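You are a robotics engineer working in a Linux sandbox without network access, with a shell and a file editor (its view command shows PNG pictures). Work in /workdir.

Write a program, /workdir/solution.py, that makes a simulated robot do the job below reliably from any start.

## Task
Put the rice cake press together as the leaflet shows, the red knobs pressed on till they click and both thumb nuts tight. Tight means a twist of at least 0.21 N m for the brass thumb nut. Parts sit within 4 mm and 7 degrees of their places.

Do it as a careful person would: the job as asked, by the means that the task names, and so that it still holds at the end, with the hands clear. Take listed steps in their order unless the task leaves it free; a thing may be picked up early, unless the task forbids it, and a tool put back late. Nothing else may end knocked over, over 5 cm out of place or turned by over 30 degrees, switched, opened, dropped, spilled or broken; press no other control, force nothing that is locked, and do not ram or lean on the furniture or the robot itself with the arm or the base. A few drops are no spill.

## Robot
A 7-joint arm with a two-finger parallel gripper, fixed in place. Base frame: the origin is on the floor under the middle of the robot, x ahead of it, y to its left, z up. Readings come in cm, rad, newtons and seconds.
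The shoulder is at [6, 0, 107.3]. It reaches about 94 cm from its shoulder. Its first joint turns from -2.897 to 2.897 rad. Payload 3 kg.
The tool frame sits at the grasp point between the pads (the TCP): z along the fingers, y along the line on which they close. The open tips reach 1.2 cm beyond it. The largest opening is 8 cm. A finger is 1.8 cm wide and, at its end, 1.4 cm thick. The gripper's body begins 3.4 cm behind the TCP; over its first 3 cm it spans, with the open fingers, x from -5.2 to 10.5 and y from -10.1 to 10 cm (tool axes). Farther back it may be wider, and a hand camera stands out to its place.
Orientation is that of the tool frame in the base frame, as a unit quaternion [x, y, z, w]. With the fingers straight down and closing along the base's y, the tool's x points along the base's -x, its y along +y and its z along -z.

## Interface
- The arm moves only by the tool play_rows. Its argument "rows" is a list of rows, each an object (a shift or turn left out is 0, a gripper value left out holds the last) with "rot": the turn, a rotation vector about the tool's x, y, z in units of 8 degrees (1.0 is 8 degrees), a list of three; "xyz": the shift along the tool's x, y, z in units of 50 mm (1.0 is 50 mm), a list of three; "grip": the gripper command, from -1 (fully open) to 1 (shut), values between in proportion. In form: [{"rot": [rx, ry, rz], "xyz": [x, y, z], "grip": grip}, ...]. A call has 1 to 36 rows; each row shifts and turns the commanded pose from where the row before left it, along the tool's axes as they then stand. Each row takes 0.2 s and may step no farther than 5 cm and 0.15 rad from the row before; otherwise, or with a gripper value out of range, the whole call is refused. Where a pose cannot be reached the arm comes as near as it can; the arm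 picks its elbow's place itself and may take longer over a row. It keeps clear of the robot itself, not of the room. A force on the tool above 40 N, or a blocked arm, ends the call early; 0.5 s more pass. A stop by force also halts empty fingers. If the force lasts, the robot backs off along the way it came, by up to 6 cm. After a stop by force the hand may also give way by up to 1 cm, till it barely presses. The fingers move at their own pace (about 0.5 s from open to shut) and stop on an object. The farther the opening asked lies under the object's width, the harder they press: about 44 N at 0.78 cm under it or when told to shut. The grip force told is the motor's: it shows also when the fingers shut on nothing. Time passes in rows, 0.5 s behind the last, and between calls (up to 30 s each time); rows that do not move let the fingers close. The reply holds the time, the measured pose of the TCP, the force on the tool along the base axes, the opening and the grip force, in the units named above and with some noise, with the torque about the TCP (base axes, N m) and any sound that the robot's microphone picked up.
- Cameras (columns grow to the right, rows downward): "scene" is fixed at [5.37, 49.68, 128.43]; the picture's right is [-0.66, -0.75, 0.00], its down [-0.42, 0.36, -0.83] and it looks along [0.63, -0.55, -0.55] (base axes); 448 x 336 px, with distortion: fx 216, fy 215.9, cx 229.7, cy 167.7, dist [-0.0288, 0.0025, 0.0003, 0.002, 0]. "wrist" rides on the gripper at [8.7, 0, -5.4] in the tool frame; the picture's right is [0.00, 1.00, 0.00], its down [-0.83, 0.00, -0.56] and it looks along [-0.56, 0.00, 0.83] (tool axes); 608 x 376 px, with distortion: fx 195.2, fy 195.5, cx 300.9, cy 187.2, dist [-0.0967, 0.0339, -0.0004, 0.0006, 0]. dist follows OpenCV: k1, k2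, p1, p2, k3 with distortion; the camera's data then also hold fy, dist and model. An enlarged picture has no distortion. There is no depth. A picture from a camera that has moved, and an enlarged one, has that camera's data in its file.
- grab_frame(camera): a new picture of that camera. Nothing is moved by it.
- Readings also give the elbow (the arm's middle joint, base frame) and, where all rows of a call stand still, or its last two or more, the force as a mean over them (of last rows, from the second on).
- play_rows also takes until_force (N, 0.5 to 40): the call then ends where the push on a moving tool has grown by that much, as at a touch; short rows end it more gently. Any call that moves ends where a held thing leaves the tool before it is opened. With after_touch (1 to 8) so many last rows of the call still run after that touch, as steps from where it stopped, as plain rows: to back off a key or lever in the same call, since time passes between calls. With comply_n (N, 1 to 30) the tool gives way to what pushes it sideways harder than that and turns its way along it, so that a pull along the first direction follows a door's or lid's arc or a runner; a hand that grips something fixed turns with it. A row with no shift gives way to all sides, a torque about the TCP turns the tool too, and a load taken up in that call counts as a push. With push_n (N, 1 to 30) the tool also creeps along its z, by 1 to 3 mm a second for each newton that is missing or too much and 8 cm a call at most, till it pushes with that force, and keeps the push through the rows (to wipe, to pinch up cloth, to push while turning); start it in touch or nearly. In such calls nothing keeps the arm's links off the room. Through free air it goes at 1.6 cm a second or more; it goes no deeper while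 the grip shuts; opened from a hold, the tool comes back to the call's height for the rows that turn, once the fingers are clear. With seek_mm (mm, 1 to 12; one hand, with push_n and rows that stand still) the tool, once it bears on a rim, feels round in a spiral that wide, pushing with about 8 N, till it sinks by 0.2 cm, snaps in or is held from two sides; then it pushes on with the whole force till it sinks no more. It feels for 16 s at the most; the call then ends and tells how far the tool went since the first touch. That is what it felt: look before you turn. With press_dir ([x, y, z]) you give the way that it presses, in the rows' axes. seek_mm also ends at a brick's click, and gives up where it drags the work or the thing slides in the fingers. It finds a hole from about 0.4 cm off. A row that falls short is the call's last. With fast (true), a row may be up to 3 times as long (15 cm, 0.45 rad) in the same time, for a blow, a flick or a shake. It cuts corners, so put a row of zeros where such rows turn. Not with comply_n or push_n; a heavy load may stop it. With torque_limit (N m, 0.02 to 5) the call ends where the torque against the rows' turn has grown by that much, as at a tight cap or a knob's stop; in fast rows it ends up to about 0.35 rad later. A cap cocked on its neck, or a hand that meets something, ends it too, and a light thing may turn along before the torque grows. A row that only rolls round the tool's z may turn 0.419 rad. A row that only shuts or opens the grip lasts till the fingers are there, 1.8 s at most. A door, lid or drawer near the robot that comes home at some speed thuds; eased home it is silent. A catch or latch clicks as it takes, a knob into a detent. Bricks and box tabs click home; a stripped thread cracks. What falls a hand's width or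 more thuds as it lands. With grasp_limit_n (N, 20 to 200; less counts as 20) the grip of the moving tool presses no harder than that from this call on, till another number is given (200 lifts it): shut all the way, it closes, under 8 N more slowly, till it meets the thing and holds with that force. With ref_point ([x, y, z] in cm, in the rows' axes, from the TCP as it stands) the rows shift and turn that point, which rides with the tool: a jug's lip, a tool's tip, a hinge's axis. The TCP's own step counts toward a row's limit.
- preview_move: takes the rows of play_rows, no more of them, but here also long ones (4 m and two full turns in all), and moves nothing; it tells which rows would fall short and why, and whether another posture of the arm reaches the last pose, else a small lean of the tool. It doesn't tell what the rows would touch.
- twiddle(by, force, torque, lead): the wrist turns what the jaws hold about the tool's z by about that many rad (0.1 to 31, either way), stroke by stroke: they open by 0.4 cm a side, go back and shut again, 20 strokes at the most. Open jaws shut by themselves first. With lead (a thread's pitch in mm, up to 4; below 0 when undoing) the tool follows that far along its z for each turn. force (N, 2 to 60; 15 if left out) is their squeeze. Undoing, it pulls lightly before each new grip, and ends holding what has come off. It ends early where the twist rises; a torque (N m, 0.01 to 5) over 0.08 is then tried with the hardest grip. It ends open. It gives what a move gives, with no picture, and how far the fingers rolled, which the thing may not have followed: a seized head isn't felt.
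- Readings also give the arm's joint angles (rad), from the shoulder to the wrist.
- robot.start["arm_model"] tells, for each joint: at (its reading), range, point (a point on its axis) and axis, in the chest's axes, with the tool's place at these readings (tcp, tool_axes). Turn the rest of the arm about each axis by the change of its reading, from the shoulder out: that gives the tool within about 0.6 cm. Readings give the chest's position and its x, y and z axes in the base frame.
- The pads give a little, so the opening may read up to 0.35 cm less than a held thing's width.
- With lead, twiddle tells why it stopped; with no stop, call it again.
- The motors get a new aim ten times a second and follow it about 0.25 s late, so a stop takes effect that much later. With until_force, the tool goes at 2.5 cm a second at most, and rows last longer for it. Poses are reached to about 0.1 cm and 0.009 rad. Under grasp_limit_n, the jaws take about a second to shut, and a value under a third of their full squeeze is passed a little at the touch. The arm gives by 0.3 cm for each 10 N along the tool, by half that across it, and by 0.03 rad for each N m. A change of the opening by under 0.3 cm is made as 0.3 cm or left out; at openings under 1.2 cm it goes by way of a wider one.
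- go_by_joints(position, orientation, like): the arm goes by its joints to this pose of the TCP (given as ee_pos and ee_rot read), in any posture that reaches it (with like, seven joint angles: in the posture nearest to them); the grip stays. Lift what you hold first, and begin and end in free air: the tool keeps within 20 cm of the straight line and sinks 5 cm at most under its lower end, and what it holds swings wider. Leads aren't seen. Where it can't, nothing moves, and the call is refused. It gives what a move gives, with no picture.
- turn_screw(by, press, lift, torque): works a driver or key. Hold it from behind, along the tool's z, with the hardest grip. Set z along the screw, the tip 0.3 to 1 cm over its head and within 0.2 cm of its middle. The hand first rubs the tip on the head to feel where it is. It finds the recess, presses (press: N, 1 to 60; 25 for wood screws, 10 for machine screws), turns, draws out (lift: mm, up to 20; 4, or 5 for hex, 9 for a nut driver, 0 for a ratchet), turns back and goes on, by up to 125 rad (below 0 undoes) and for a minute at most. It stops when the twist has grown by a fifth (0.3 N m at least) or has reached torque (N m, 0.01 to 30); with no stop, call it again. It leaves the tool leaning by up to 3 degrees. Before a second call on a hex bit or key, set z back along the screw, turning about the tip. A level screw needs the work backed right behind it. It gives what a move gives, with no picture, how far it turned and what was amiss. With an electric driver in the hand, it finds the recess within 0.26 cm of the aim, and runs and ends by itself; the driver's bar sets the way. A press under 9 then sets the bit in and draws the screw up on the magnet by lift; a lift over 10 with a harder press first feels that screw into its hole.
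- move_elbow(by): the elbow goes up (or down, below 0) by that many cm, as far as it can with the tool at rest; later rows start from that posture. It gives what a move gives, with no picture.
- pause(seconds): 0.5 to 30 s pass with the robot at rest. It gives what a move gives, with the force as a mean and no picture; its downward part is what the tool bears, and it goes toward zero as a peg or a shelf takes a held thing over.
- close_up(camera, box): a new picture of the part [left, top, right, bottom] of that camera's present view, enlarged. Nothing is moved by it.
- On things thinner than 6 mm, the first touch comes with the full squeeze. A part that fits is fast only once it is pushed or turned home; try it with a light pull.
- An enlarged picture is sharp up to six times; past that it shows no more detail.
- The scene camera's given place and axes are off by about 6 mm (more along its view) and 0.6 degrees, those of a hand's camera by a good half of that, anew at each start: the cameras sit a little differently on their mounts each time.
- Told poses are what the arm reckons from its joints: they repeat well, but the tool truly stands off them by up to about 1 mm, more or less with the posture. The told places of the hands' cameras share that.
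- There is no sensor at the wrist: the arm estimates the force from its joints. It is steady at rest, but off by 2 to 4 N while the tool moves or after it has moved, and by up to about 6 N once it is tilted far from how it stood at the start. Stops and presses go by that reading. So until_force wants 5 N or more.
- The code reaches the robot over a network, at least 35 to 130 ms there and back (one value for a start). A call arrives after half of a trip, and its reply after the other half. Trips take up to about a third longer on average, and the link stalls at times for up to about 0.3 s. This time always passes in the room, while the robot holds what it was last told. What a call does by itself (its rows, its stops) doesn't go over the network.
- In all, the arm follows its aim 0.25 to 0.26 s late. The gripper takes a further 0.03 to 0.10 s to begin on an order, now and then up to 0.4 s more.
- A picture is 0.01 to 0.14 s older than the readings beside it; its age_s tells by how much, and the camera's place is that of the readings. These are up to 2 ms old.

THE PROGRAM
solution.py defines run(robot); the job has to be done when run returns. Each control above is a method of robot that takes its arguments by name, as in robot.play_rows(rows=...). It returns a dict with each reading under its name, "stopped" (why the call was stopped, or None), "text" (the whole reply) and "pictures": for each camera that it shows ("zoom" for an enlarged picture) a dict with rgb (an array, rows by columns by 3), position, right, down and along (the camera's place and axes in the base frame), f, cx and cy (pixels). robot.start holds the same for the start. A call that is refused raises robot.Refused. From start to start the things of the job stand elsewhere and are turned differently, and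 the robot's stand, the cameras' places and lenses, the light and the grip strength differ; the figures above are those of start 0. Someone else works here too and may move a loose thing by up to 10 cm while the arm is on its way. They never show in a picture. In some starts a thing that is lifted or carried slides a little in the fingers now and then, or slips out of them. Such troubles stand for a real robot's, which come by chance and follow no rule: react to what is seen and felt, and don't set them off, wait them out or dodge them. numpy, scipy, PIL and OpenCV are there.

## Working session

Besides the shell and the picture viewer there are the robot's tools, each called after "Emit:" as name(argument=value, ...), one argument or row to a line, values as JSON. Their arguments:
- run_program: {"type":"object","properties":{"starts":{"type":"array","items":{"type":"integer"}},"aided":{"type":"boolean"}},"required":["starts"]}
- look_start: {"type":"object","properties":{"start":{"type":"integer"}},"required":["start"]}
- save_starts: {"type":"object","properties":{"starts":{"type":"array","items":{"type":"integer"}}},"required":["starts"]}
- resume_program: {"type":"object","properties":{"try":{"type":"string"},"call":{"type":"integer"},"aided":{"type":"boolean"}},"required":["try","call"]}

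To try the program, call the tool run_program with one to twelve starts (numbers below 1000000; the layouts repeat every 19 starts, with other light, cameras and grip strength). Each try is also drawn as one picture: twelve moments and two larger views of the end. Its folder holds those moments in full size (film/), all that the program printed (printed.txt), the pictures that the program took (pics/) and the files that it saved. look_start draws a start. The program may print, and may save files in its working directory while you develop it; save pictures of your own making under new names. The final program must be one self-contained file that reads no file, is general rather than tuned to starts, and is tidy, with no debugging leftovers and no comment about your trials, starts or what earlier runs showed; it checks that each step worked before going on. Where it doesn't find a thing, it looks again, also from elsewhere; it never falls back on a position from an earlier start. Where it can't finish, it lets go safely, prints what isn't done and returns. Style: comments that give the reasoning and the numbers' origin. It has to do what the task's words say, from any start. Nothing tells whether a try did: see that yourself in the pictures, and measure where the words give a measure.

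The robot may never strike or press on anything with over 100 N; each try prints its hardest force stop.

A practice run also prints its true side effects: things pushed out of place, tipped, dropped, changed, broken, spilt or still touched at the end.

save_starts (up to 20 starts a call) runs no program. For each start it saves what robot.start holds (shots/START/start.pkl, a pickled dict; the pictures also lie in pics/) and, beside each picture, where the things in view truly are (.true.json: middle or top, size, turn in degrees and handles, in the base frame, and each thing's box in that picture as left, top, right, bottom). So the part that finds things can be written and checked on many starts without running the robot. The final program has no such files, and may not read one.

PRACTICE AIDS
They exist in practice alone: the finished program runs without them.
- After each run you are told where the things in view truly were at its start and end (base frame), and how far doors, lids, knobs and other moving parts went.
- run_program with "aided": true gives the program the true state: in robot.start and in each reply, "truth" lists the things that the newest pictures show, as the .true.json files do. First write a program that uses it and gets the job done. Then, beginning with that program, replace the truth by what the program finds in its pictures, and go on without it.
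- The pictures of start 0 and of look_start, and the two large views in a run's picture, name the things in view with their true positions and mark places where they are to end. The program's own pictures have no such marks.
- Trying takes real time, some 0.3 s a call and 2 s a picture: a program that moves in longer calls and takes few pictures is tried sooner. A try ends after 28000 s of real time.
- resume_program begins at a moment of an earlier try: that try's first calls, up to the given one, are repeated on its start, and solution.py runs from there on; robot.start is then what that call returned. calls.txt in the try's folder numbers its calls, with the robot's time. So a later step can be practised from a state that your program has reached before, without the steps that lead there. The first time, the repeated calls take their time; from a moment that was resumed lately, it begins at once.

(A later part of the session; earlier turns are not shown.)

```bash
cd /workdir; cat src/50_room.py src/55_grasps.py
```

```text
# ---------------------------------------------------------------- room for the hand

# Boxes round the hand in the tool frame, as two corners; the fingers are added by their opening.
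HAND = [((-2.35, -10.1, -5.5), (2.35, 10.1, -3.4)),     # the body, which widens toward the wrist
        ((-2.8, -10.2, -7.5), (2.8, 10.2, -5.5)),
        ((-3.2, -10.4, -12.6), (3.2, 10.4, -7.5)),
        ((-5.2, -1.8, -8.5), (0.0, 1.8, -3.4)),         # a plug's housing
        ((0.0, -2.1, -10.0), (8.5, 2.1, -3.9)),         # the camera's stalk
        ((8.5, -2.1, -10.0), (10.7, 2.1, -5.2)),        # and the camera
        ((-2.5, -9.0, -19.0), (2.5, 9.0, -12.0))]       # the handle on the last link
LAST_LINK = (4.5, -10.2)                    # its radius, and where along the tool it begins
WRIST = (20.7, 8.8)                         # the wrist lies so far behind the TCP and beside the tool's axis
UPPER_ARM, FOREARM = 32.7, 39.3             # from the arm's model; the forearm's axis lies 12 degrees steeper
ARM_SPAN = (22.5, 71.5)                     # how near and how far from the shoulder the wrist can be
# The last joint allows -119 to 209 degrees between the hand's yaw and its azimuth; near those
# ends the elbow swings out.
TWIST = (-100.0, 190.0)
LEAFLET_LEAN, LEAFLET_TOP = 20.0, 100.0
CORNERS = np.array(list(itertools.product((0, 1), repeat=3)))


def twist(pose):
    return wrap(pose.yaw - azimuth(pose.place), -135.0)


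def wrist_of(places, fingers):
    """Where the wrist is for these TCP places and directions of the fingers."""
    behind = places - WRIST[0] * fingers
    inward = SHOULDER - behind
    inward = inward - (inward * fingers).sum(-1, keepdims=True) * fingers
    return behind + WRIST[1] * inward / np.linalg.norm(inward, axis=-1, keepdims=True)


def span(pose):
    return float(np.linalg.norm(wrist_of(pose.place, pose.axis(2)) - SHOULDER))


def wrist_angles(pose):
    """How far the hand bends down from the forearm, and how far the forearm rolls for a hand that leans
    sideways. The roll is most where the two are in line, and it adds to the twist of the last joint."""
    fingers = pose.axis(2)
    reach = wrist_of(pose.place, fingers) - SHOULDER
    length, out = np.linalg.norm(reach), heading(bearing(reach))
    dip = np.arccos(np.clip((length ** 2 + FOREARM ** 2 - UPPER_ARM ** 2) / (2 * length * FOREARM), -1, 1))
    slope = np.arcsin(reach[2] / length) - dip - np.radians(12.0)
    bend, side = fingers @ (np.sin(slope) * out - np.cos(slope) * UP), fingers @ np.cross(UP, out)
    # The elbow takes up the first 5 degrees by swinging out.
    return np.degrees([np.arcsin(bend), np.arctan2(side - np.clip(side, -0.09, 0.09), max(bend, 1e-3))])


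def at_ease(pose):
    """Whether the arm holds this pose with its elbow up and no joint near its end."""
    if not ARM_SPAN[0] < span(pose) < ARM_SPAN[1]:
        return False
    bend, roll = wrist_angles(pose)         # the wrist bends up by 33 degrees at most
    return bend > -25 and abs(roll) < 35 and all(TWIST[0] < twist(pose) + share * roll < TWIST[1] for share in (0, 1))


def at_a_stretch(pose):
    """Whether the arm holds this pose at all. When it is nearly straight, it can roll about itself
    so that the hand lies in its plane; the last joint's turn is then reckoned from that plane."""
    inward = pose.inv().apply(SHOULDER)
    return at_ease(pose) or (60.0 < span(pose) < ARM_SPAN[1] + 0.3 and -110 < wrap(bearing(inward), -135.0) < 212
                             and -125 < twist(pose) < 215)


def within_reach(pose, spare=0.0):
    """The pose, shifted toward the robot or away from it as far as the arm needs."""
    for _ in range(60):
        outward = (span(pose) < ARM_SPAN[0] + spare) - (span(pose) > ARM_SPAN[1] - spare)
        if not outward:
            break
        pose = pose.shifted(0.5 * outward * heading(azimuth(pose.place)))
    return pose


def finger_boxes(opening):
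    """A finger is 1.4 cm thick at its end and about 2.6 cm at its root."""
    return [((-x, side * opening / 2, z0), (x, side * (opening / 2 + thick), z1))
            for side in (-1, 1) for x, thick, z0, z1 in ((0.95, 1.4, -1.0, 1.2), (1.1, 2.6, -3.4, -1.0))]


def shell(kind):
    """Points on the outside of a part, close enough that no finger fits between them."""
    if kind in TURNED:
        lows = [0.0] + [top for _, top in TURNED[kind]]
        return np.array([radius * heading(angle) + z * UP for (radius, top), low in zip(TURNED[kind], lows)
                         for z in np.linspace(top, low, int(top - low) + 2)
                         for angle in np.linspace(0, 360, max(6, int(9 * radius)), endpoint=False)])
    length, width, top, _ = SLABS[kind]
    points = [[x, y, top] for x in np.linspace(-length / 2, length / 2, int(length) + 1)
              for y in np.linspace(-width / 2, width / 2, int(width / 1.5) + 1)]
    points += (CORNERS[::2] * [length, width, 0] - [length / 2, width / 2, 0]).tolist()
    uprights = {"base": ("post", POST_X), "holder": ("peg", (-3.0, 3.0))}.get(kind, (None, ()))
    return np.vstack([points] + [shell(uprights[0]) + [x, 0, 0] for x in uprights[1]])


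SHELLS = {kind: shell(kind) for kind in [*SLABS, *TURNED]}


def corners_of(boxes):
    return np.array(boxes, float)[:, CORNERS, np.arange(3)].reshape(-1, 3)


class Thing:
    """A part, where it was last seen."""

    def __init__(self, kind, pose, score=1.0):
        self.kind, self.pose, self.score = kind, pose, score
        self.fitted = kind == "base"        # whether it is part of the press
        self.fallen = False                 # whether it lies other than upright on the table

    def points(self):
        return self.pose.apply(SHELLS[self.kind])


class Room:
    """What stands on the table. All of it rises from the table, so a hand that is clear of it at
    some pose is also clear on the way straight down to that pose."""

    def __init__(self):
        self.things = []
        self.leaflet = None                 # the pose of its foot, and its width
        self.clutter = np.zeros((0, 3))
        self.litter = np.zeros((0, 3))      # places where nothing should be set down
        self.table = None
        self.shunned = []                   # poses of the tool at which a grasp or a drag has failed

    def loose(self, kind):
        return [thing for thing in self.things if thing.kind == kind and not thing.fitted]

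    def avoid(self, thing):
        """Notes that nothing should be set down where this thing is."""
        self.litter = np.vstack([self.litter, thing.points()])

    def failures(self, tool):
        """How often the hand has failed at about this pose; it is alike from both sides."""
        return sum(np.linalg.norm(tool.place - old.place) < 2.0 and abs(tool.axis(1) @ old.axis(1)) > 0.92 and
                   tool.axis(2) @ old.axis(2) > 0.92 for old in self.shunned)

    def without(self, things):
        room = copy.copy(self)
        room.things = [thing for thing in self.things if thing not in things]
        return room

    def points(self):
        return np.vstack([thing.points() for thing in self.things] + [self.clutter, self.leaflet_edges()])

    def leaflet_edges(self):
        if self.leaflet is None:
            return np.zeros((0, 3))
        (foot, width), rise = self.leaflet, LEAFLET_TOP - TABLE
        side, top = width / 2 * X, rise * (UP + np.tan(np.radians(LEAFLET_LEAN)) * Y)
        corners = [-side, top - side, top + side, side]
        return foot.apply(np.vstack([np.linspace(a, b, 36) for a, b in zip(corners, corners[1:])]))

    def leaflet_gap(self, points):
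        """The distance of points from the leaflet, taken as a wedge with its prop behind it."""
        if self.leaflet is None:
            return np.full(points.shape[:-1], np.inf)
        (foot, width), lean = self.leaflet, np.radians(LEAFLET_LEAN)
        x, y, z = np.moveaxis(foot.inv().apply(points), -1, 0)
        in_front = z * np.sin(lean) - y * np.cos(lean)
        return np.max([in_front, np.abs(x) - width / 2, z + TABLE - LEAFLET_TOP, y - 20.0], axis=0)

    def gaps(self, poses, boxes, arm=True):
        """For each pose of the tool, the least distance (up to 5 cm) of its boxes from the room.

        With `arm`, the arm's last links count too, and so does the table.
        """
        places = np.array([pose.place for pose in poses])
        turns = np.array([pose.turn.as_matrix() for pose in poses])
        boxes = np.sort(np.array(boxes, float), axis=1)
        corners = corners_of(boxes) @ turns.transpose(0, 2, 1) + places[:, None]
        gap = np.minimum(self.leaflet_gap(corners).min(1), 5.0)
        points = self.points()
        if arm:
            gap = np.minimum(gap, corners[..., 2].min(1) - TABLE)
            # The wrist and the forearm, as balls of 6.5 cm on the way to the shoulder; both bulge to the left.
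            wrist, behind = wrist_of(places, turns[..., 2]), places - WRIST[0] * turns[..., 2]
            back = (SHOULDER - wrist) / np.linalg.norm(SHOULDER - wrist, axis=1, keepdims=True)
            left = np.cross(turns[..., 2], wrist - places) / WRIST[1]
            balls = [behind, wrist, wrist + 7 * back, wrist + 14 * back, wrist + 7 * left, wrist + 7 * left + 8 * back]
            # The wrist may swing round the hand, and far if the hand is in line with the forearm.
            swung = np.radians([[50.0 if wrist_angles(pose)[0] < 10 else 20.0] for pose in poses])
            balls += [behind + np.cos(swung) * (wrist - behind) + np.sin(side * swung) * WRIST[1] * left
                      for side in (-1, 1)]
            if len(points):
                gap = np.minimum(gap, cKDTree(points).query(balls)[0].min(0) - 6.5)
            gap = np.minimum(gap, self.leaflet_gap(np.array(balls)).min(0) - 6.5)
        low, high = corners.min((0, 1)) - 5.0, corners.max((0, 1)) + 5.0
        points = points[((points > low) & (points < high)).all(1)]
        if not len(points):
            return gap
        local = ((points - places[:, None]) @ turns).astype(np.float32).transpose(2, 0, 1).copy()
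        for first, last in boxes.astype(np.float32):
            out = [np.maximum(np.maximum(first[i] - local[i], local[i] - last[i]), 0) for i in range(3)]
            gap = np.minimum(gap, np.sqrt((out[0] ** 2 + out[1] ** 2 + out[2] ** 2).min(1)))
        if arm:
            beside = np.maximum(np.hypot(local[0], local[1]) - LAST_LINK[0], 0)
            gap = np.minimum(gap, np.hypot(beside, np.maximum(local[2] - LAST_LINK[1], 0)).min(1))
        return gap

    def hides(self, place, eye):
        """Whether the leaflet or the press stands in the line of sight from `eye` to `place`."""
        sight = np.linspace(place, eye, 80)
        press = [thing.points() for thing in self.things if thing.fitted]
        if self.leaflet_gap(sight).min() < 0:
            return True
        return bool(press) and cKDTree(np.vstack(press)).query(sight)[0].min() < 0.9


# ---------------------------------------------------------------- choosing how to hold a part

TILTS = (0, -8, -15, -22, -30, 8, 15)       # of the hand, in the order of liking
FAR_TILTS = (21, 28, 34, -38, -45, -52)     # for parts in a corner or at the end of the arm's reach


def tilts_for(kind):
    """The tilts at which a part can be fitted. A nut is turned about the fingers' axis."""
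    return (0,) if kind in SLABS or kind == "nut" else TILTS


def tips_under(tilt):
    """How far the fingertips reach below the TCP: they end 1.2 cm beyond it and 0.9 cm to each side."""
    return 1.2 * np.cos(np.radians(tilt)) + 0.9 * abs(np.sin(np.radians(tilt)))


def hold_for(kind, tilt, short=0.0, higher=0.0):
    """The pose of a part in the tool frame when it is taken at this tilt, the TCP `short` of its axis."""
    return Pose([-short * np.sign(tilt), 0.0, TIPS[kind] + higher + tips_under(tilt)], hand_down(0.0, tilt)).inv()


def gape(kind):
    """How far the fingers open for a part. Bars lie close together; a tamper's disc is wider anyway."""
    return width_of(kind) + (0.8 if kind in SLABS else 1.2)


def lowest(kind, seat, again=False):
    """Where a part is let go. A tube is then a little over its seat, since the post would meet the palm;
    taken `again`, it is held nearer its top."""
    return seat.shifted((2.0 if again else 2.6) * UP) if kind == "tube" else seat


def marks_for(room, kind, tools):
    """How much room the hand has to take or leave a part at each of these poses; below 0 it is too tight.

    A pose is the last choice after one failure there, and none after two.
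    """
    # Beside a bar the fingers open no more than there is room for.
    boxes = finger_boxes(width_of(kind) + 0.1 if kind in SLABS else gape(kind))
    hand, fingers = room.gaps(tools, HAND), room.gaps(tools, boxes, arm=False)
    failures = [room.failures(tool) for tool in tools]
    return np.min([hand - 0.45, 3 * (fingers - 0.15), np.take([1.5, 0.01, -1.0], failures, mode="clip")], axis=0)


def best_pose(room, kind, pose, hold, twisted=45.0, allowed=at_ease):
    """The tool's pose with the most room for a part so held at `pose`, and its mark.

    A round part may face any way, a bar two.
    """
    yaws = pose.yaw + np.arange(0.0, 360.0, 180.0 if kind in SLABS else 6.0)
    tools = [tool for tool in (standing(pose.place, yaw) * hold.inv() for yaw in yaws) if allowed(tool)]
    if not tools:
        return None, -9.0
    marks = marks_for(room, kind, tools)
    # Among equals: an arm that is not quite stretched, and a twist near the one it has.
    liking = [0.2 * min(ARM_SPAN[1] - span(tool), 2.0) - abs(twist(tool) - twisted) / 1500 for tool in tools]
    best = int(np.argmax(np.where(marks > 0, marks + liking, marks - 1)))
    return tools[best], float(marks[best])


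def grasp_for_seat(room, thing, seat, twisted=45.0):
    """A grasp with which the part can also go to its seat, or None."""
    if thing.fallen:                        # a bar is held alike however it lies; a round part has to stand first
        return fallen_grasp(room, thing) if thing.kind in SLABS else None
    kind, room = thing.kind, room.without([thing])
    options = []
    for tilt in tilts_for(kind):
        hold = hold_for(kind, tilt)
        grasp, mark = best_pose(room, kind, thing.pose, hold, twisted)
        if mark > 0 and kind not in SLABS:
            mark = min(mark, best_pose(room, kind, lowest(kind, seat), hold)[1])
        if mark > 0:
            options.append((mark - abs(tilt) / 30, grasp))
        if mark > 0.6:
            break
    return max(options, key=lambda option: option[0])[1] if options else None


def over_table(tool):
    """How much lower the tool could be before the hand or the fingertips come too near the table."""
    hand, fingers = (tool.apply(corners_of(boxes))[:, 2].min() - TABLE for boxes in (HAND, finger_boxes(4.0)))
    return min(hand - 0.45, fingers - 0.12)


def laid(kind, lean):
    """The pose of a part that touches the plane z = 0 at this lean."""
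    part = leaning(lean)
    return part.shifted(-part.apply(SHELLS[kind])[:, 2].min() * UP)


def lying_lean(kind):
    """The lean of a part that lies on its side. A tamper rests on its disc's edge and its pin."""
    return 107 if kind == "tamper" else 90


def set_down(kind, hold):
    """How to put a part so held on the table: the pose of the spot in the tool frame, and the part's lean.

    Let go at up to 38 degrees, a part rocks onto its foot, and a tube at up to 8. If the hand cannot
    tilt far enough for that, the part is laid on its side, to be gripped anew. By its centre of mass,
    a nut would fall onto its head from 113 degrees on, a knob from 126.
    """
    fingers = hold.inv().axis(2)
    tilt = np.degrees(np.arctan2(fingers[0], -fingers[2]))
    upright, lying = range(0, 4 if kind == "tube" else 31, 3), range(lying_lean(kind), 109 if kind == "nut" else 120, 3)
    for lean in (0,) if kind in SLABS else (*upright, *lying):
        tool = laid(kind, np.copysign(lean, tilt)) * hold.inv()
        if abs(abs(tilt) - lean) < 68 and over_table(tool.shifted(TABLE * UP)) > 0:
            return tool.inv(), lean
    return hold, np.inf


@functools.lru_cache(None)
def holds_across(kind):
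    """All ways to hold a part with the fingers closing across its axis, each with the lean it would be left at."""
    middle = {"tamper": 3.9, "tube": 8.8, "nut": 1.0}.get(kind, height_of(kind) / 2) * UP
    # Where that middle lies between the pads. A flat nut can be turned far only if it is held in their corner.
    places = [(0.0, 0.0, z) for z in (0.0, 0.3, 0.6, 0.85)] + [(x, 0.0, 1.0) for x in (-0.5, 0.5)] * (kind == "nut")
    holds = []
    for tilt, place in itertools.product((0,) if kind in SLABS else range(-180, 180, 5), places):
        hold = Pose(middle - hand_down(0.0, tilt).apply(place), hand_down(0.0, tilt)).inv()
        if hold.apply(SHELLS[kind])[:, 2].min() > -3.0 and (abs(tilt) <= 90 or kind not in REVERSIBLE):
            # A deep grip is worth a few degrees of lean.
            holds.append((hold, set_down(kind, hold)[1] + 5 * np.sum(np.abs(place))))
    return sorted((option for option in holds if option[1] < np.inf), key=lambda option: option[1])


def fallen_grasp(room, thing, most=np.inf):
    """A grasp on a fallen part from which it can be turned as far upright as may be, or None.

    With it the part can be left at a lean of `most` or less.
    """
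    kind, room = thing.kind, room.without([thing])
    poses = [thing.pose, turned_over(kind, thing.pose)][:1 + (kind in REVERSIBLE)]
    if kind not in SLABS:
        poses = [spun(pose, np.cross(UP, pose.axis(2))) for pose in poses]
    poses = [pose * standing(np.zeros(3), yaw) for pose in poses for yaw in range(0, 360, 180 if kind in SLABS else 15)]
    poses = [pose for pose in poses if abs(pose.axis(1)[2]) < 0.4]          # the wide hand cannot lean far sideways
    best, grasp = -np.inf, None
    for hold, lean in holds_across(kind):
        if 0.6 - lean / 20 < best or lean > most:
            break
        tools = [tool for tool in (pose * hold.inv() for pose in poses)
                 if tool.axis(2)[2] < -0.6 and over_table(tool) > 0 and at_ease(tool)]
        for tool, mark in zip(tools, marks_for(room, kind, tools) if tools else []):
            worth = min(mark, 0.6) - lean / 20 - abs(tool.axis(1)[2]) - abs(tool.tilt) / 300
            if mark > 0 and worth > best:
                best, grasp = worth, tool
    return grasp


def any_grasp(room, thing, twisted=45.0, bold=True):
    """A grasp that will do for moving the part on the table, or None.

    A full grip from an easy posture comes first. Failing that, and if `bold`, the arm stretches, and
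    the pads take the part off their middle or higher up: a tamper by its pin, others by their upper half.
    """
    if thing.fallen:
        return fallen_grasp(room, thing)
    kind, room = thing.kind, room.without([thing])
    high = {"tamper": 1.9, "ring": 0.3, "knob": 0.4, "nut": 0.3}.get(kind, 0.0)
    awkward = [(0.0, 0.0), (0.5, 0.0), (-0.5, 0.0), (0.0, high), (0.6, high), (-0.5, high), (1.1, 0.0)]
    for allowed, offsets in [(at_ease, awkward[:1]), (at_a_stretch, awkward)][:1 + bold]:
        options = []
        for tilt, (short, higher) in itertools.product((0,) if kind in SLABS else TILTS + FAR_TILTS, offsets):
            grasp, mark = best_pose(room, kind, thing.pose, hold_for(kind, tilt, short, higher), twisted, allowed)
            if mark > 0:
                ease = min(mark, 0.8) + 0.5 * min(ARM_SPAN[1] - span(grasp), 1.5)
                if ease > 1.5:
                    return grasp
                options.append((ease - abs(tilt) / 90 - abs(short) / 3 - 0.1 * (higher > 0), grasp))
        if options:
            return max(options, key=lambda option: option[0])[1]
    return None


def drag_for(room, thing, skip=0):
    """How shut fingertips on its top can draw a part into the open, as (tool's pose, shift); or None.

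    The `skip` best ways are passed over, if there are others.
    """
    room, points, middle = room.without([thing]), thing.points(), middle_of(thing.kind, thing.pose)
    near = points[np.linalg.norm((points - middle)[:, :2], axis=1) < 2.6]
    top = near[near[:, 2] > near[:, 2].max() - 0.15].mean(0)
    others = cKDTree(room.points())

    def openness(way):
        gaps = [min(others.query(points + far * way)[0].min(), room.leaflet_gap(points + far * way).min(),
                    depth_in(room.table, middle + far * way) - 3.0, 8.0) for far in (1.0, 2.0, 4.0, 6.0, 12.0, 18.0)]
        outward = (flat_distance(middle, SHOULDER) > 70) * way @ heading(azimuth(middle))
        return 3 * min(gaps[:4]) + np.mean(gaps) - 3 * outward

    # A part that rolls falls behind the fingertips, so they begin on its far side. In a ring they hook its rim.
    aheads = (0.6, 1.2, 1.8) if thing.kind == "ring" and not thing.fallen else (-0.3,)
    hands = [Pose(top + tips_under(tilt) * UP, hand_down(yaw, tilt))
             for tilt in TILTS + FAR_TILTS for yaw in range(0, 360, 15)]
    hands = [hand for hand in hands if span(hand) < ARM_SPAN[1] + 2.5]
    ways, drags = sorted(map(heading, range(0, 360, 15)), key=openness, reverse=True), []
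    for way, ahead, length in itertools.product(ways, aheads, (6.0, 2.0)):
        tools = [hand.shifted(ahead * way) for hand in hands]
        tools = [tool for tool in tools if at_a_stretch(tool) and at_a_stretch(tool.shifted(length * way))]
        if tools:
            gaps = np.min([room.gaps([tool.shifted(far * way) for tool in tools], HAND + finger_boxes(0.0))
                           for far in np.arange(0.0, length + 1, 2.0)], axis=0)
            liking = np.minimum(gaps, 1.0) - [abs(tool.tilt) / 100 + room.failures(tool) for tool in tools]
            best = int(np.argmax(np.where(gaps > 0.25, liking, -np.inf)))
            if gaps[best] > 0.25:
                drags.append((tools[best], length * way))
        if len(drags) > skip:
            break
    return drags[-1] if drags else None


def topple_for(room, thing):
    """How shut fingertips can tip over a bar that stands on its edge, as (tool's pose, shift); or None.

    It is to fall toward the side with more room, at worst onto another loose bar.
    """
    if thing.kind not in SLABS or abs(thing.pose.axis(1)[2]) < 0.85:
        return None
    room, points, middle = room.without([thing]), thing.points(), middle_of(thing.kind, thing.pose)
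    _, width, thickness, _ = SLABS[thing.kind]
    yaw, top = bearing(thing.pose.axis(0)), middle[2] + width / 2
    bars = [bar for kind in STEPS if kind in SLABS for bar in room.loose(kind)]
    options = []
    for way in (heading(yaw + 90), heading(yaw - 90)):
        flat = standing(at_height(middle + (width + thickness) / 2 * way, TABLE), yaw).apply(SHELLS[thing.kind])
        free, bars_apart = (cKDTree(r.points()[:, :2]).query(flat[:, :2])[0].min() for r in (room, room.without(bars)))
        if min(bars_apart, room.leaflet_gap(flat).min(), min(depth_in(room.table, point) for point in flat)) < 0.6:
            continue
        # The fingertips rise as the bar's rim does, or their friction would hold it down and it would slide.
        shift = 2.8 * way + 1.1 * UP
        for turn, tilt in itertools.product((90, -90), TILTS):
            start = at_height(middle + ((points - middle) @ way).min() * way - 1.6 * way, top - 1.1)
            hand = hand_down(yaw + turn, tilt)
            tool = Pose(start + (tips_under(tilt) * UP - 1.2 * at_height(hand.apply(UP), 0.0)), hand)
            if at_ease(tool) and room.gaps([tool, tool.shifted(shift)], HAND + finger_boxes(0.0)).min() > 0.25:
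                options.append((min(free, 3.0) - abs(tilt) / 30, tool, shift))
    return max(options, key=lambda option: option[0])[1:] if options else None
```

```bash
cd /workdir; cat src/60_arm.py
```

```text
# ---------------------------------------------------------------- the arm and its camera

class Trouble(Exception):
    """A step did not go as planned; it can be tried again after a new look."""


SHORT = "the arm fell short"


def line(start, goal, step, least=1):
    """Poses on the straight way from one pose to another, a row apart."""
    turn = (start.turn.inv() * goal.turn).as_rotvec()
    count = max(least, int(np.ceil(max(np.linalg.norm(goal.place - start.place) / step, np.linalg.norm(turn) / 0.12))))
    return [Pose(start.place + f * (goal.place - start.place), start.turn * Rotation.from_rotvec(f * turn))
            for f in np.arange(1, count + 1) / count]


def swing(start, goal):
    """Poses on a way round the shoulder, on which the last joint stays within its range."""
    ends = np.array([[azimuth(p.place), flat_distance(p.place, SHOULDER), p.place[2], twist(p)] for p in (start, goal)])
    leans = [about_z(-p.yaw) * p.turn for p in (start, goal)]
    lean = (leans[0].inv() * leans[1]).as_rotvec()
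    change = ends[1] - ends[0]
    length = np.linalg.norm([np.radians(change[0]) * ends[:, 1].max(), change[1], change[2]])
    turn = np.radians(abs(change[0] + change[3])) + np.linalg.norm(lean)
    count = max(1, int(np.ceil(max(length / 3.5, turn / 0.13))))     # a row may take 5 cm and 0.15 rad
    poses = []
    for f in np.arange(count + 1) / count:
        around, out, z, twisted = ends[0] + f * change
        poses.append(Pose(at_height(SHOULDER + out * heading(around), z),
                          about_z(around + twisted) * leans[0] * Rotation.from_rotvec(f * lean)))
    return poses


class Arm:
    """Moves the tool. Each move is reckoned from the pose last read, so no error adds up."""

    def __init__(self, robot, room):
        self.robot, self.room = robot, room
        self.load = None                    # the thing in the fingers
        self.hold = None                    # its pose in the tool frame
        self.width = 0.0                    # and its width between the pads
        self.heard = ""
        self.stalled = False                # whether the last twiddle ended at a rising twist
        self.read(robot.start)

    def read(self, reply):
        self.reply = reply
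        self.pose = Pose(reply["ee_pos"], Rotation.from_quat(reply["ee_rot"]))
        self.opening = float(reply["grip_width"])
        self.heard += f" {reply.get('heard', '')}"
        log_reply(reply)  #dbg
        return reply["stopped"]

    def follow(self, poses, rest=0, opening=None, **options):
        """Goes through the poses, a row each, and rests; returns why it was stopped, or None."""
        way = [self.pose]
        for goal in poses + [poses[-1] if poses else self.pose] * rest:
            way += line(way[-1], goal, 4.8)
        steps = [a.inv() * b for a, b in zip(way, way[1:])]
        rows = [{"xyz": (step.place / 5).tolist(), "rot": (step.turn.as_rotvec(degrees=True) / 8).tolist()}
                for step in steps]
        if opening is not None:
            rows[0]["grip"] = float(np.clip(1 - opening / 4, -1, 1))
        for first in range(0, len(rows), 36):
            stopped = self.read(self.robot.play_rows(rows=rows[first:first + 36], **options))
            if stopped:
                return stopped
            if poses and np.linalg.norm(self.pose.place - way[min(first + 36, len(rows))].place) > 0.8:
                return SHORT
        return None

    def grip(self, opening):
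        self.follow([], rest=3, opening=opening)

    def holding(self):
        return self.opening > self.width - 0.45

    def check(self, stopped):
        """Raises if the load is gone or a free move was stopped."""
        if self.load is not None and not self.holding():
            raise Trouble(f"the {self.load.kind} slipped out")
        if stopped:
            raise Trouble(f"a move was stopped: {stopped}")

    def move(self, goal, step=3.0, rest=0, **options):
        self.check(self.follow(line(self.pose, goal, step), rest, **options))

    def rise(self, by, step=1.0):
        self.move(self.pose.shifted(by * UP), step)

    def push(self, force, rows, **options):
        """Presses straight down with this force for so many rows."""
        self.follow([], rest=rows, push_n=force, press_dir=self.pose.turn.inv().apply(-UP).tolist(), **options)
        self.check(None)

    def stir(self, radius, by):
        """Sinks by so much while it goes round three times at this radius; takes back what it could not sink."""
        start = self.pose
        self.follow([start.shifted(radius * min(5 * f, 1.0, 12 * (1 - f)) * heading(1080 * f) - by * f * UP)
                     for f in np.arange(1, 35) / 34], rest=2)
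        self.check(None)
        held = self.pose.place[2] - start.place[2] + by
        if held > 0.15:
            self.rise(held)

    def twiddle(self, **options):
        self.stalled = bool(self.read(self.robot.twiddle(**options)))

    def back_out(self, by=2.0):
        """Goes slowly straight up, off whatever the hand or its load is on or next to."""
        for _ in range(10):
            self.follow(line(self.pose, within_reach(self.pose.shifted(by * UP)), 0.5))
            if self.gaps([self.pose])[0] > 0.5:
                break

    def gaps(self, poses, opening=None):
        """The room left round the hand, its fingers and its load at these poses."""
        boxes = HAND + finger_boxes(self.opening if opening is None else opening)
        if self.load is not None:
            points = self.hold.apply(SHELLS[self.load.kind])
            boxes.append((points.min(0), points.max(0)))
        return self.room.without([self.load]).gaps(poses, boxes)

    def route(self, goal, opening):
        """Up, across and down, no higher than it takes to pass everything by 1.5 cm.

        Keeping low spares a part a long fall if it slips.
        """
        way = swing(self.pose, goal)
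        # Where the way begins or ends close to something, it need not keep farther off than that.
        spare = np.clip(self.gaps([self.pose, goal], opening).min() - 0.1, 0.3, 1.5) if len(way) < 4 else 1.5
        floor = min(self.pose.place[2], goal.place[2])
        while True:
            across = [within_reach(Pose(at_height(p.place, max(p.place[2], floor)), p.turn)) for p in way]
            easy = floor > TABLE + 25 or max(abs(wrist_angles(pose)[1]) for pose in across) < 45
            if floor > LEAFLET_TOP + 12 or easy and self.gaps(across, opening).min() > spare:
                break
            floor += 1.5
        ends = [line(a, b, 3.0) if np.linalg.norm(a.place - b.place) > 0.01 else []
                for a, b in ((self.pose, across[0]), (across[-1], goal))]
        log("travel", goal.place, round(twist(goal)), round(goal.tilt), "floor", round(floor, 1), "q", np.array(self.reply["joint angles"]))  #dbg
        # A row of rest at each corner keeps the arm from cutting it.
        return ends[0] + ends[0][-1:] + across[1:] + across[-1:] * bool(ends[1]) + ends[1]

    def unwind(self):
        """Brings the elbow back into the upright plane through the hand, if it has swung out of it.

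        The first and third joints can wind against each other until one is at its end. The move by
        joints may sink by 5 cm, so it is made well over the leaflet's top.
        """
        if abs(self.reply["joint angles"][2]) < 0.9:
            return
        log("UNWIND", np.array(self.reply["joint angles"]))  #dbg
        height = max(self.pose.place[2], LEAFLET_TOP + 12.0)
        self.follow(line(self.pose, within_reach(Pose(at_height(self.pose.place, height), self.pose.turn), 3.0), 3.0))
        around, twisted = azimuth(self.pose.place), np.clip(twist(self.pose), -60.0, 150.0)
        if self.pose.place[2] > LEAFLET_TOP + 6.0:
            self.check(self.read(self.robot.go_by_joints(
                position=at_height(SHOULDER + 50.0 * heading(around), height).tolist(),
                orientation=hand_down(around + twisted).as_quat().tolist(),
                like=[float(np.radians(around)), 0.1, 0.0, 1.7, 0.0, 1.3, float(-np.radians(twisted))])))
        log("UNWOUND", np.array(self.reply["joint angles"]), self.pose.place, twisted)  #dbg

    def travel(self, goal, rest=0, opening=None):
        """Goes to a pose through free air. If the arm falls short, it mends its posture and goes on."""
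        for again in (False, True, True):
            if self.load is None or again:
                self.unwind()
            stopped = self.follow(self.route(goal, max(self.opening, opening or 0.0)), rest, opening)
            if stopped != SHORT:
                break
            log("SHORT", self.reply["text"].replace("\n", " | "))  #dbg
            self.read(self.robot.move_elbow(by=20.0))
        self.check(stopped)

    def settle(self, goal, probes=((0.0, 0.0, 0.0),), within=0.03):
        """Creeps to a pose until the `probes` (tool frame) lie `within` their places, seen from above.

        The joints stick and then jump by some 0.5 mm, so this takes a few tries.
        """
        aim = self.pose.place
        for attempt in range(12):
            miss = np.linalg.norm((self.pose.apply(probes) - goal.apply(probes))[:, :2], axis=1).max()
            if miss < within * (1 + attempt / 10) and abs(self.pose.place[2] - goal.place[2]) < 0.12:
                break
            share = 1.0 if miss > 0.15 else 0.6
            step = self.pose.inv() * goal
            aim = aim + share * (goal.place - self.pose.place)
            self.move(self.pose.nudged(share * np.append(step.place, step.turn.as_rotvec())), rest=1)
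            if np.linalg.norm(aim - self.pose.place) > 0.25:        # it is held; more would only strain it
                self.move(self.pose.shifted(self.pose.place - aim), rest=1)
                log("HELD")  #dbg
                break
        log("settled", attempt, round(miss, 3))  #dbg

    def lower(self, z, step=0.1, force=7.0, up=UP):
        """Goes down along `up` until the TCP is at `z` or meets something; returns what is left of the way."""
        if self.pose.place[2] > z:
            goal = self.pose.shifted((z - self.pose.place[2]) / up[2] * up)
            self.follow(line(self.pose, goal, step), until_force=force)
            self.check(None)
        return self.pose.place[2] - z


class Eye:
    """The hand camera. The arm has to be at rest for a picture, which is up to 0.14 s old."""

    # as told: it looks at the fingers at 34.2 degrees
    TOLD = Pose([8.66, 0.0, -5.37], Rotation.from_euler("zy", [90.0, -34.2], degrees=True))

    def __init__(self, robot, arm):
        self.robot, self.arm = robot, arm
        self.lens = robot.start["pictures"]["wrist"]
        self.mount = self.TOLD
        self.wood = wood_colour(self.lens["rgb"])

    def view(self, picture):
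        # The picture gives the hand's turn more finely than the readings do.
        tool = Pose(self.arm.pose.place, (told_pose(picture) * self.TOLD.inv()).turn)
        return View(picture, tool * self.mount, self.wood, tool)

    def part(self, box):
        return self.view(self.robot.close_up(camera="wrist", box=[float(b) for b in box])["pictures"]["zoom"])

    def between(self):
        """An enlarged picture of what is between and under the fingers."""
        return self.part([140, 60, 464, 345] if self.arm.opening > 4.5 else [190, 60, 414, 345])

    def whole(self):
        return self.view(self.robot.grab_frame(camera="wrist")["pictures"]["wrist"])

    def on(self, points, margin=1.0):
        """An enlarged picture that holds these points with a margin, as far as the camera sees them."""
        lens = View(self.lens, self.arm.pose * self.mount, self.wood)
        points = (np.reshape(points, (-1, 1, 3)) + margin * np.vstack([np.eye(3), -np.eye(3)])).reshape(-1, 3)
        size = np.array(lens.image.shape[1::-1], float)
        pixels = np.clip(lens.project(points), 0, size)
        half = size / 2 * np.clip((np.ptp(pixels, axis=0) / size).max(), 1 / 6, 0.75)
        middle = np.clip((pixels.min(0) + pixels.max(0)) / 2, half, size - half)
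        return self.part([*(middle - half), *(middle + half)])

    def above(self, place, turn, height):
        """The tool's pose that puts the camera `height` over a place."""
        return Pose(place + height * UP - turn.apply(self.mount.place), turn)
```

```bash
cd /workdir; cat src/70_scout.py
```

```text
# ---------------------------------------------------------------- keeping track of the table

class Scout:
    """Finds the parts, and finds them again when they have been moved."""

    def __init__(self, robot, arm, eye, room):
        self.robot, self.arm, self.eye, self.room = robot, arm, eye, room
        self.base = None
        self.explored = False
        self.shifts = itertools.cycle((0.0, 7.0, -7.0))
        self.shift = 0.0                    # after each trouble the looks are from a little elsewhere, as glints move
        self.bench = None                   # where the plate lay at first, with y away from the robot
        self.lost = {}                      # for each kind of part, the place where one was last seen or held

    def find_plate(self):
        """Looks for the green plate in the first pictures, then in a sweep round the robot."""
        def views():
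            yield self.eye.view(self.robot.start["pictures"]["wrist"])
            scene = self.robot.start["pictures"]["scene"]
            yield View(scene, told_pose(scene), wood_colour(scene["rgb"]))
            for around in (20, -30, 70, -80, 120):
                self.arm.travel(Pose(at_height(SHOULDER + 50 * heading(around), 108), hand_down(around, -5)), rest=2)
                yield self.eye.whole()

        for view in views():
            guesses = slab_guesses(Plan([view], SHOULDER, TABLE + 1, 95, 0.3), "plate")
            if guesses:
                place = guesses[0].place
                return standing(place, wrap(guesses[0].yaw, azimuth(place) - 180, 180))
        raise Trouble("the green plate is nowhere to be seen")

    def overview(self):
        """Pictures of the whole bench from 42 cm up, over the leaflet's top."""
        self.shift = next(self.shifts)
        turn = hand_down(self.bench.yaw + 180, -24)
        places = [self.bench.apply([x + self.shift, 5.0 - self.shift, 0.0]) for x in (-50, -28, -6, 16, 38)]
        if flat_distance(places[-1], self.arm.pose.place) < flat_distance(places[0], self.arm.pose.place):
            places.reverse()
        views = []
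        for place in places:
            self.arm.travel(within_reach(self.eye.above(place, turn, 42.0), 2.0), rest=2)
            views.append(self.eye.part([114, 8, 494, 243]))     # all above the fingers, 44 degrees each way
        keep("overview", views)  #dbg
        return views

    def find_slab(self, views, plan, kind, known=()):
        """The pose of a flat part that lies on the table, or None."""
        guesses = [guess for guess in slab_guesses(plan, kind) if depth_in(self.room.table, guess.place) > 0]
        # Edges agree less until the camera is calibrated, and the top bar's are faint.
        least = 0.2 if self.eye.mount is Eye.TOLD or kind == "top bar" else 0.55
        pose = best_fit(views, kind, [*guesses, *known], least)
        return None if pose is None else standing(pose.place, wrap(pose.yaw, self.bench.yaw - 90, 180))

    def map_table(self, views):
        """Notes the table, the base, the bars and the leaflet."""
        room = self.room
        plan = Plan(views, self.bench.place, TABLE + 1.1, 70, 0.15)
        room.table = find_table(plan)
        poses = {kind: self.find_slab(views, plan, kind) for kind in ("base", "plate", "press bar", "top bar")}
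        if poses["base"] is None or poses["plate"] is None:
            raise Trouble("the base and the plate are not both to be seen")
        room.things = [Thing(kind, pose) for kind, pose in poses.items() if pose is not None]
        self.base = room.things[0]
        room.leaflet = find_leaflet(Plan(views, self.bench.place, TABLE, 75, 0.25), self.base.pose, room.table)
        log("leaflet", [(self.base.pose.inv().apply(p.place), round(p.yaw - self.base.pose.yaw), round(w)) for p, w in [room.leaflet] * (room.leaflet is not None)])  #dbg

    def calibrate(self, more_views):
        """The camera sits some millimetres off its told place; the parts have less than one of play."""
        plate = self.room.loose("plate")[0]
        views = []
        # Turning the hand all round shows the camera's shift; two heights and tilts tell its lean
        # from that, and both ends of the plate its turn about the fingers.
        for x, twisted, tilt, height in ((13, 165, -10, 20), (-13, 120, -25, 30), (13, 70, 0, 24),
                                         (-13, 20, 5, 20), (13, -30, -25, 30), (-13, -75, -10, 24)):
            place = plate.pose.apply([x, 0.0, 1.0])
            self.arm.travel(self.clear_of_all(self.eye.above(place, hand_down(azimuth(place) + twisted, tilt), height)),
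                            rest=2)
            views.append(self.eye.part([152, 0, 456, 188]))
        keep("cal", views)  #dbg
        mount, pose, support = calibrate(views, self.eye.mount, plate.pose)
        log("mount", (self.eye.TOLD.inv() * mount).place * 10, (self.eye.TOLD.inv() * mount).turn.as_rotvec() * 1e3, support)  #dbg
        if support < 0.6:
            raise Trouble("the pictures of the plate do not agree")
        self.eye.mount, plate.pose = mount, pose
        for view in more_views:
            view.camera = view.tool * mount

    def explore(self):
        self.bench = self.find_plate()
        views = self.overview()
        self.map_table(views)
        self.calibrate(views)
        self.map_table(views)
        self.bench = self.room.loose("plate")[0].pose
        self.notice(views, 45.0)
        plan = Plan(views, self.bench.place, TABLE + 1.1, 70, 0.15)
        self.room.clutter = find_clutter(plan, self.note_litter(plan), self.room.table)
        self.explored = True
        log("found", [(t.kind, round(t.score, 2)) for t in self.room.things])  #dbg

    def survey(self):
        """Looks over the whole bench again, and closely at each part that is not seen where it was."""
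        room = self.room
        views = self.overview()
        plan = Plan(views, self.bench.place, TABLE + 1.1, 70, 0.15)
        self.check_press(self.find_slab(views, plan, "base", [self.base.pose]))
        room.things = [thing for thing in room.things if not thing.fallen]      # they are sought anew
        before = {thing: thing.pose.place for kind in STEPS for thing in room.loose(kind)}
        for thing in before:
            thing.score = 0.0
        for kind in ("plate", "press bar", "top bar"):
            for thing in room.loose(kind):
                pose = self.find_slab(views, plan, kind, [thing.pose])
                if pose is not None:
                    thing.pose, thing.score = pose, 1.0
        self.notice(views, 45.0)
        for thing in [thing for kind in STEPS for thing in room.loose(kind)]:
            if thing not in before or thing.score == 0 or flat_distance(thing.pose.place, before[thing]) > 1.0:
                self.inspect(thing)
        for kind in STEPS:
            self.hunt(kind, views)
        self.note_litter(plan)

    def note_litter(self, plan):
        """Notes where nothing should be set down: on strange things, whose places it returns, or so near
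        the pictures' rim that the hand would reach out of them."""
        strange = find_strange(plan, np.vstack([thing.points() for thing in self.room.things]))
        rim = plan.seen & (ndimage.distance_transform_edt(plan.seen) * plan.step < 8.0)
        self.room.litter = np.vstack([strange, plan.points[::10, ::10][rim[::10, ::10]]])
        return strange

    def check_press(self, seen):
        """If the base seems to have moved, its posts decide; the parts on it hide much of its outline."""
        known = self.base.pose
        if seen is None or np.abs(seen.apply(POSTS) - known.apply(POSTS)).max() < 0.8:
            return
        for pose in (known, seen):
            self.move_press(pose)
            try:
                return self.measure_posts(hand_down(wrap(pose.yaw, azimuth(pose.place) - 45, 180), -15))
            except Trouble:
                self.move_press(known)

    def hunt(self, kind, views):
        """Looks for the missing parts of a kind at the likeliest places, last where one was lost."""
        room, lost = self.room, self.lost.get(kind)

        def missing():
            return sum(thing.kind == kind for thing in room.things) < len(STEPS[kind][0])

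        if missing():
            places = suspects(room, views, kind)
            if lost is not None:
                places.sort(key=lambda found: flat_distance(found[0].place, lost.place) / 100 - found[1])
            log("suspects", kind, [(p.place[:2].round(), round(p.yaw), round(s, 2)) for p, s in places])  #dbg
            for pose in [pose for pose, _ in places[:5]] + [lost] * (lost is not None):
                if missing():
                    room.things.append(Thing(kind, standing(at_height(pose.place, TABLE), pose.yaw)))
                    self.inspect(room.things[-1])
            if lost is not None and missing():
                self.lost[kind] = lost

    def look_round(self, place, margin):
        """Enlarged pictures of a place from four sides, some 30 degrees from the upright."""
        views, yaw = [], azimuth(place) + 90
        for out, left in ((-1, -1), (1, -1), (1, 1), (-1, 1)):
            eye = place + 9.0 * (out * heading(yaw - 90) + left * heading(yaw))
            pose = self.eye.above(eye, hand_down(yaw, -20 - 10 * left), 17.0 + margin / 2)
            self.arm.travel(self.clear_of_all(pose), rest=2, opening=8.0)
            views.append(self.eye.on(place, margin))
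        return views

    def inspect(self, thing):
        """Measures a loose part however it lies. Returns whether it is there; if not, it is struck off."""
        room, kind = self.room, thing.kind
        middle = middle_of(kind, thing.pose)
        views = self.look_round(middle, 20.0 if kind in SLABS else 4.0 + height_of(kind) / 2)
        keep("inspect " + kind, views)  #dbg
        others = [other for other in room.things if other.kind == kind and other is not thing]
        press = cKDTree(np.vstack([other.points() for other in room.things if other.fitted])[:, :2])
        on_press = press.query(thing.points()[:, :2])[0].min() < 2.0
        for level in (0.0, 4.0, 8.0, 12.0)[:4 if on_press else 1]:
            floor = standing(at_height(middle, TABLE + level), bearing(thing.pose.axis(0)))
            pose, support = find_fallen(views, kind, floor, others)
            log("inspect", kind, middle.round(1), level, "->", middle_of(kind, pose), "lean", round(np.degrees(np.arccos(pose.axis(2)[2]))), round(support, 2))  #dbg
            if support > 0.57:              # stray lines can match half of an outline; a part shows more of it
                break
        else:
            self.lose(thing)
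            return False
        thing.pose, thing.score = pose, support
        foot = TABLE + SLABS["holder"][2] * (kind == "tube" and pose.place[2] > TABLE + 0.6)
        thing.fallen = bool(pose.axis(2)[2] < 0.98 or thing.points()[:, 2].max() > foot + height_of(kind) + 0.45)
        if not thing.fallen:
            thing.pose = standing(at_height(middle_of(kind, pose), foot), bearing(pose.axis(0)))
        return True

    def lose(self, thing):
        self.room.things.remove(thing)
        self.lost[thing.kind] = thing.pose

    def clear_of_all(self, pose, away=UP):
        """The pose, raised and drawn in until the hand is within reach and 2 cm from everything."""
        while self.arm.gaps([within_reach(pose, 1.0)])[0] < 2.0:
            pose = pose.shifted(away)
        return within_reach(pose, 1.0)

    def notice(self, views, half, middle=None):
        """Brings the loose round parts up to date with what these views show."""
        room = self.room
        for kind, (count, _, _) in ROUND.items():
            if sum(thing.kind == kind and thing.fitted for thing in room.things) == count:
                continue
            foot = TABLE + SLABS["holder"][2] * (kind == "tube")
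            sights = []
            for view in views:
                def possible(top):
                    return depth_in(room.table, top) > -3 and not room.hides(top, view.place)

                centre = view.place if middle is None else middle
                for place, score in find_round(view, kind, foot, centre, half, possible):
                    slant = flat_distance(place, view.place) / (view.place[2] - foot)
                    sights.append((slant, Thing(kind, standing(place), score)))
            seen = []
            for _, thing in sorted(sights, key=lambda sight: sight[0]):         # the steepest view places it best
                if all(flat_distance(thing.pose.place, other.pose.place) > 2.0 for other in seen):
                    seen.append(thing)
            log("seen", kind, [(self.bench.inv().apply(t.pose.place)[:2].round(), round(t.score, 2)) for t in seen])  #dbg
            self.merge(kind, seen, views)
        # The holder is known by the two tubes on its pegs.
        for a, b in itertools.combinations([thing.pose.place for thing in room.loose("tube")], 2):
            if abs(flat_distance(a, b) - 6.0) < 0.7:
                room.things = room.without(room.loose("holder")).things
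                room.things.append(Thing("holder", standing(at_height((a + b) / 2, TABLE), bearing(b - a))))

    def merge(self, kind, seen, views):
        """Takes in new sightings. If the parts then are too many, those that these views miss have gone."""
        room = self.room
        unseen = [thing for thing in room.loose(kind) if thing is not self.arm.load]
        fallen = [middle_of(kind, thing.pose) for thing in unseen if thing.fallen]
        for new in seen:
            old = min(unseen, key=lambda thing: flat_distance(thing.pose.place, new.pose.place), default=None)
            if any(flat_distance(middle, new.pose.place) < 4.0 for middle in fallen):
                continue
            if old is not None and flat_distance(old.pose.place, new.pose.place) < 2.0:
                old.pose, old.score = standing(at_height(new.pose.place, old.pose.place[2])), new.score
                unseen.remove(old)
            else:
                room.things.append(new)

        extra = sum(thing.kind == kind for thing in room.things) - ROUND[kind][0]
        missed = [thing for thing in unseen if not thing.fallen and any(view.shows(thing.pose.place) for view in views)]
        for thing in sorted(missed, key=lambda thing: thing.score)[:max(extra, 0)]:
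            room.things.remove(thing)

    def locate(self, thing, grasp):
        """Looks at a loose part and its surroundings from over its grasp, and measures where it is."""
        kind, top = thing.kind, thing.pose.place + height_of(thing.kind) * UP
        if thing.fallen:
            if not self.inspect(thing):
                raise Trouble(f"the {kind} is not where it was")
            return
        if kind in SLABS:                   # a bar has to lie along the picture's long side
            pose = self.eye.above(top, hand_down(wrap(thing.pose.yaw + 90, azimuth(top) - 90, 180), -20), 28.0)
        else:
            pose = Pose(top + 18.0 * UP, hand_down(grasp.yaw, np.clip(grasp.tilt, -22, 0)))
        self.arm.travel(self.clear_of_all(pose.shifted(self.shift / 2 * pose.axis(1))), rest=2, opening=8.0)
        view = self.eye.on(thing.points(), 11.0)
        keep("locate " + kind, [view])  #dbg
        self.notice([view], 16.0, top)
        if kind in SLABS:
            pose = self.find_slab([view], Plan([view], top, TABLE + 1.1, 30, 0.12), kind, [thing.pose])
            if pose is None:
                raise Trouble(f"the {kind} is not where it was")
            thing.pose = pose
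        if thing not in self.room.things:
            raise Trouble(f"the {kind} is not where it was")
        free = (0, 1, 5) if kind in SLABS else (0, 1)
        pose, support = fit([view], kind, thing.pose, free, shifts_in(X, Y, 0.6, 0.05))
        log("located", kind, pose.place, round(pose.yaw, 2), round(support, 2))  #dbg
        if support < (0.3 if kind in ("top bar", "tube") else 0.45):        # these two have faint edges
            self.lose(thing)
            raise Trouble(f"the {kind} is not where it was")
        thing.pose = pose

    def measure(self, feature, pose, turn, aside=np.zeros(3)):
        """Looks down on a feature of the press; returns where it is."""
        height = {"cup": 1.0, "pin": 7.4}.get(feature) or height_of(feature)
        top = pose.place + height * UP
        # The picture ends 10 degrees behind the fingers' direction, so a hand that leans forward stands back.
        hand = Pose(top, turn)
        sight = UP - np.tan(np.radians(max(hand.tilt + 3.0, 0.0))) * heading(hand.yaw)
        self.arm.travel(self.clear_of_all(self.eye.above(top + aside + 12.0 * sight, turn, 0.0), sight), rest=2)
        view = self.eye.on(top, 3.6 if feature in ("cup", "ring") else 1.9)
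        # A wide search may be drawn down a post's shank, so a narrow one is made as well.
        fits = [fit([view], feature, pose, (0, 1), shifts_in(X, Y, half, 0.04)) for half in (0.2, 0.5, 1.2)]
        found, support = max(fits, key=lambda found: found[1])
        log("measured", feature, found.place, (found.place - pose.place)[:2], round(support, 2), "from", (view.place - top).round(1))  #dbg
        if support < (0.3 if feature in ("cup", "ring") else 0.5):          # they are many-sided, so a circle fits less
            raise Trouble(f"a {feature} of the press is not where it was")
        return found

    def measure_posts(self, turn):
        """Places the base by the tips of its posts. The look goes past the side of a bar in the hand."""
        base = self.base
        ends = sorted(POST_X, key=lambda x: flat_distance(base.pose.apply([x, 0, 0]), self.arm.pose.place))
        # The camera is 12 cm over the post and about 5.3 cm over the bar, whose side it passes by 1.4 cm.
        aside = -(self.arm.width / 2 + 1.4) * 12.0 / 5.3 * base.pose.axis(1) * (self.arm.load is not None)
        tips = {x: self.measure("post", base.pose * Pose([x, 0, 0]), turn, aside).place for x in ends}
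        left, right = (tips[x] for x in POST_X)
        log("posts apart", round(flat_distance(left, right), 3))  #dbg
        if abs(flat_distance(left, right) - 2 * POST_X[1]) > 0.15:
            raise Trouble("the posts' places do not agree")
        self.move_press(standing((left + right) / 2, bearing(right - left)))

    def move_press(self, pose):
        """Notes a new pose of the base and of all that is fitted to it."""
        change = pose * self.base.pose.inv()
        for thing in self.room.things:
            if thing.fitted:
                thing.pose = change * thing.pose
```

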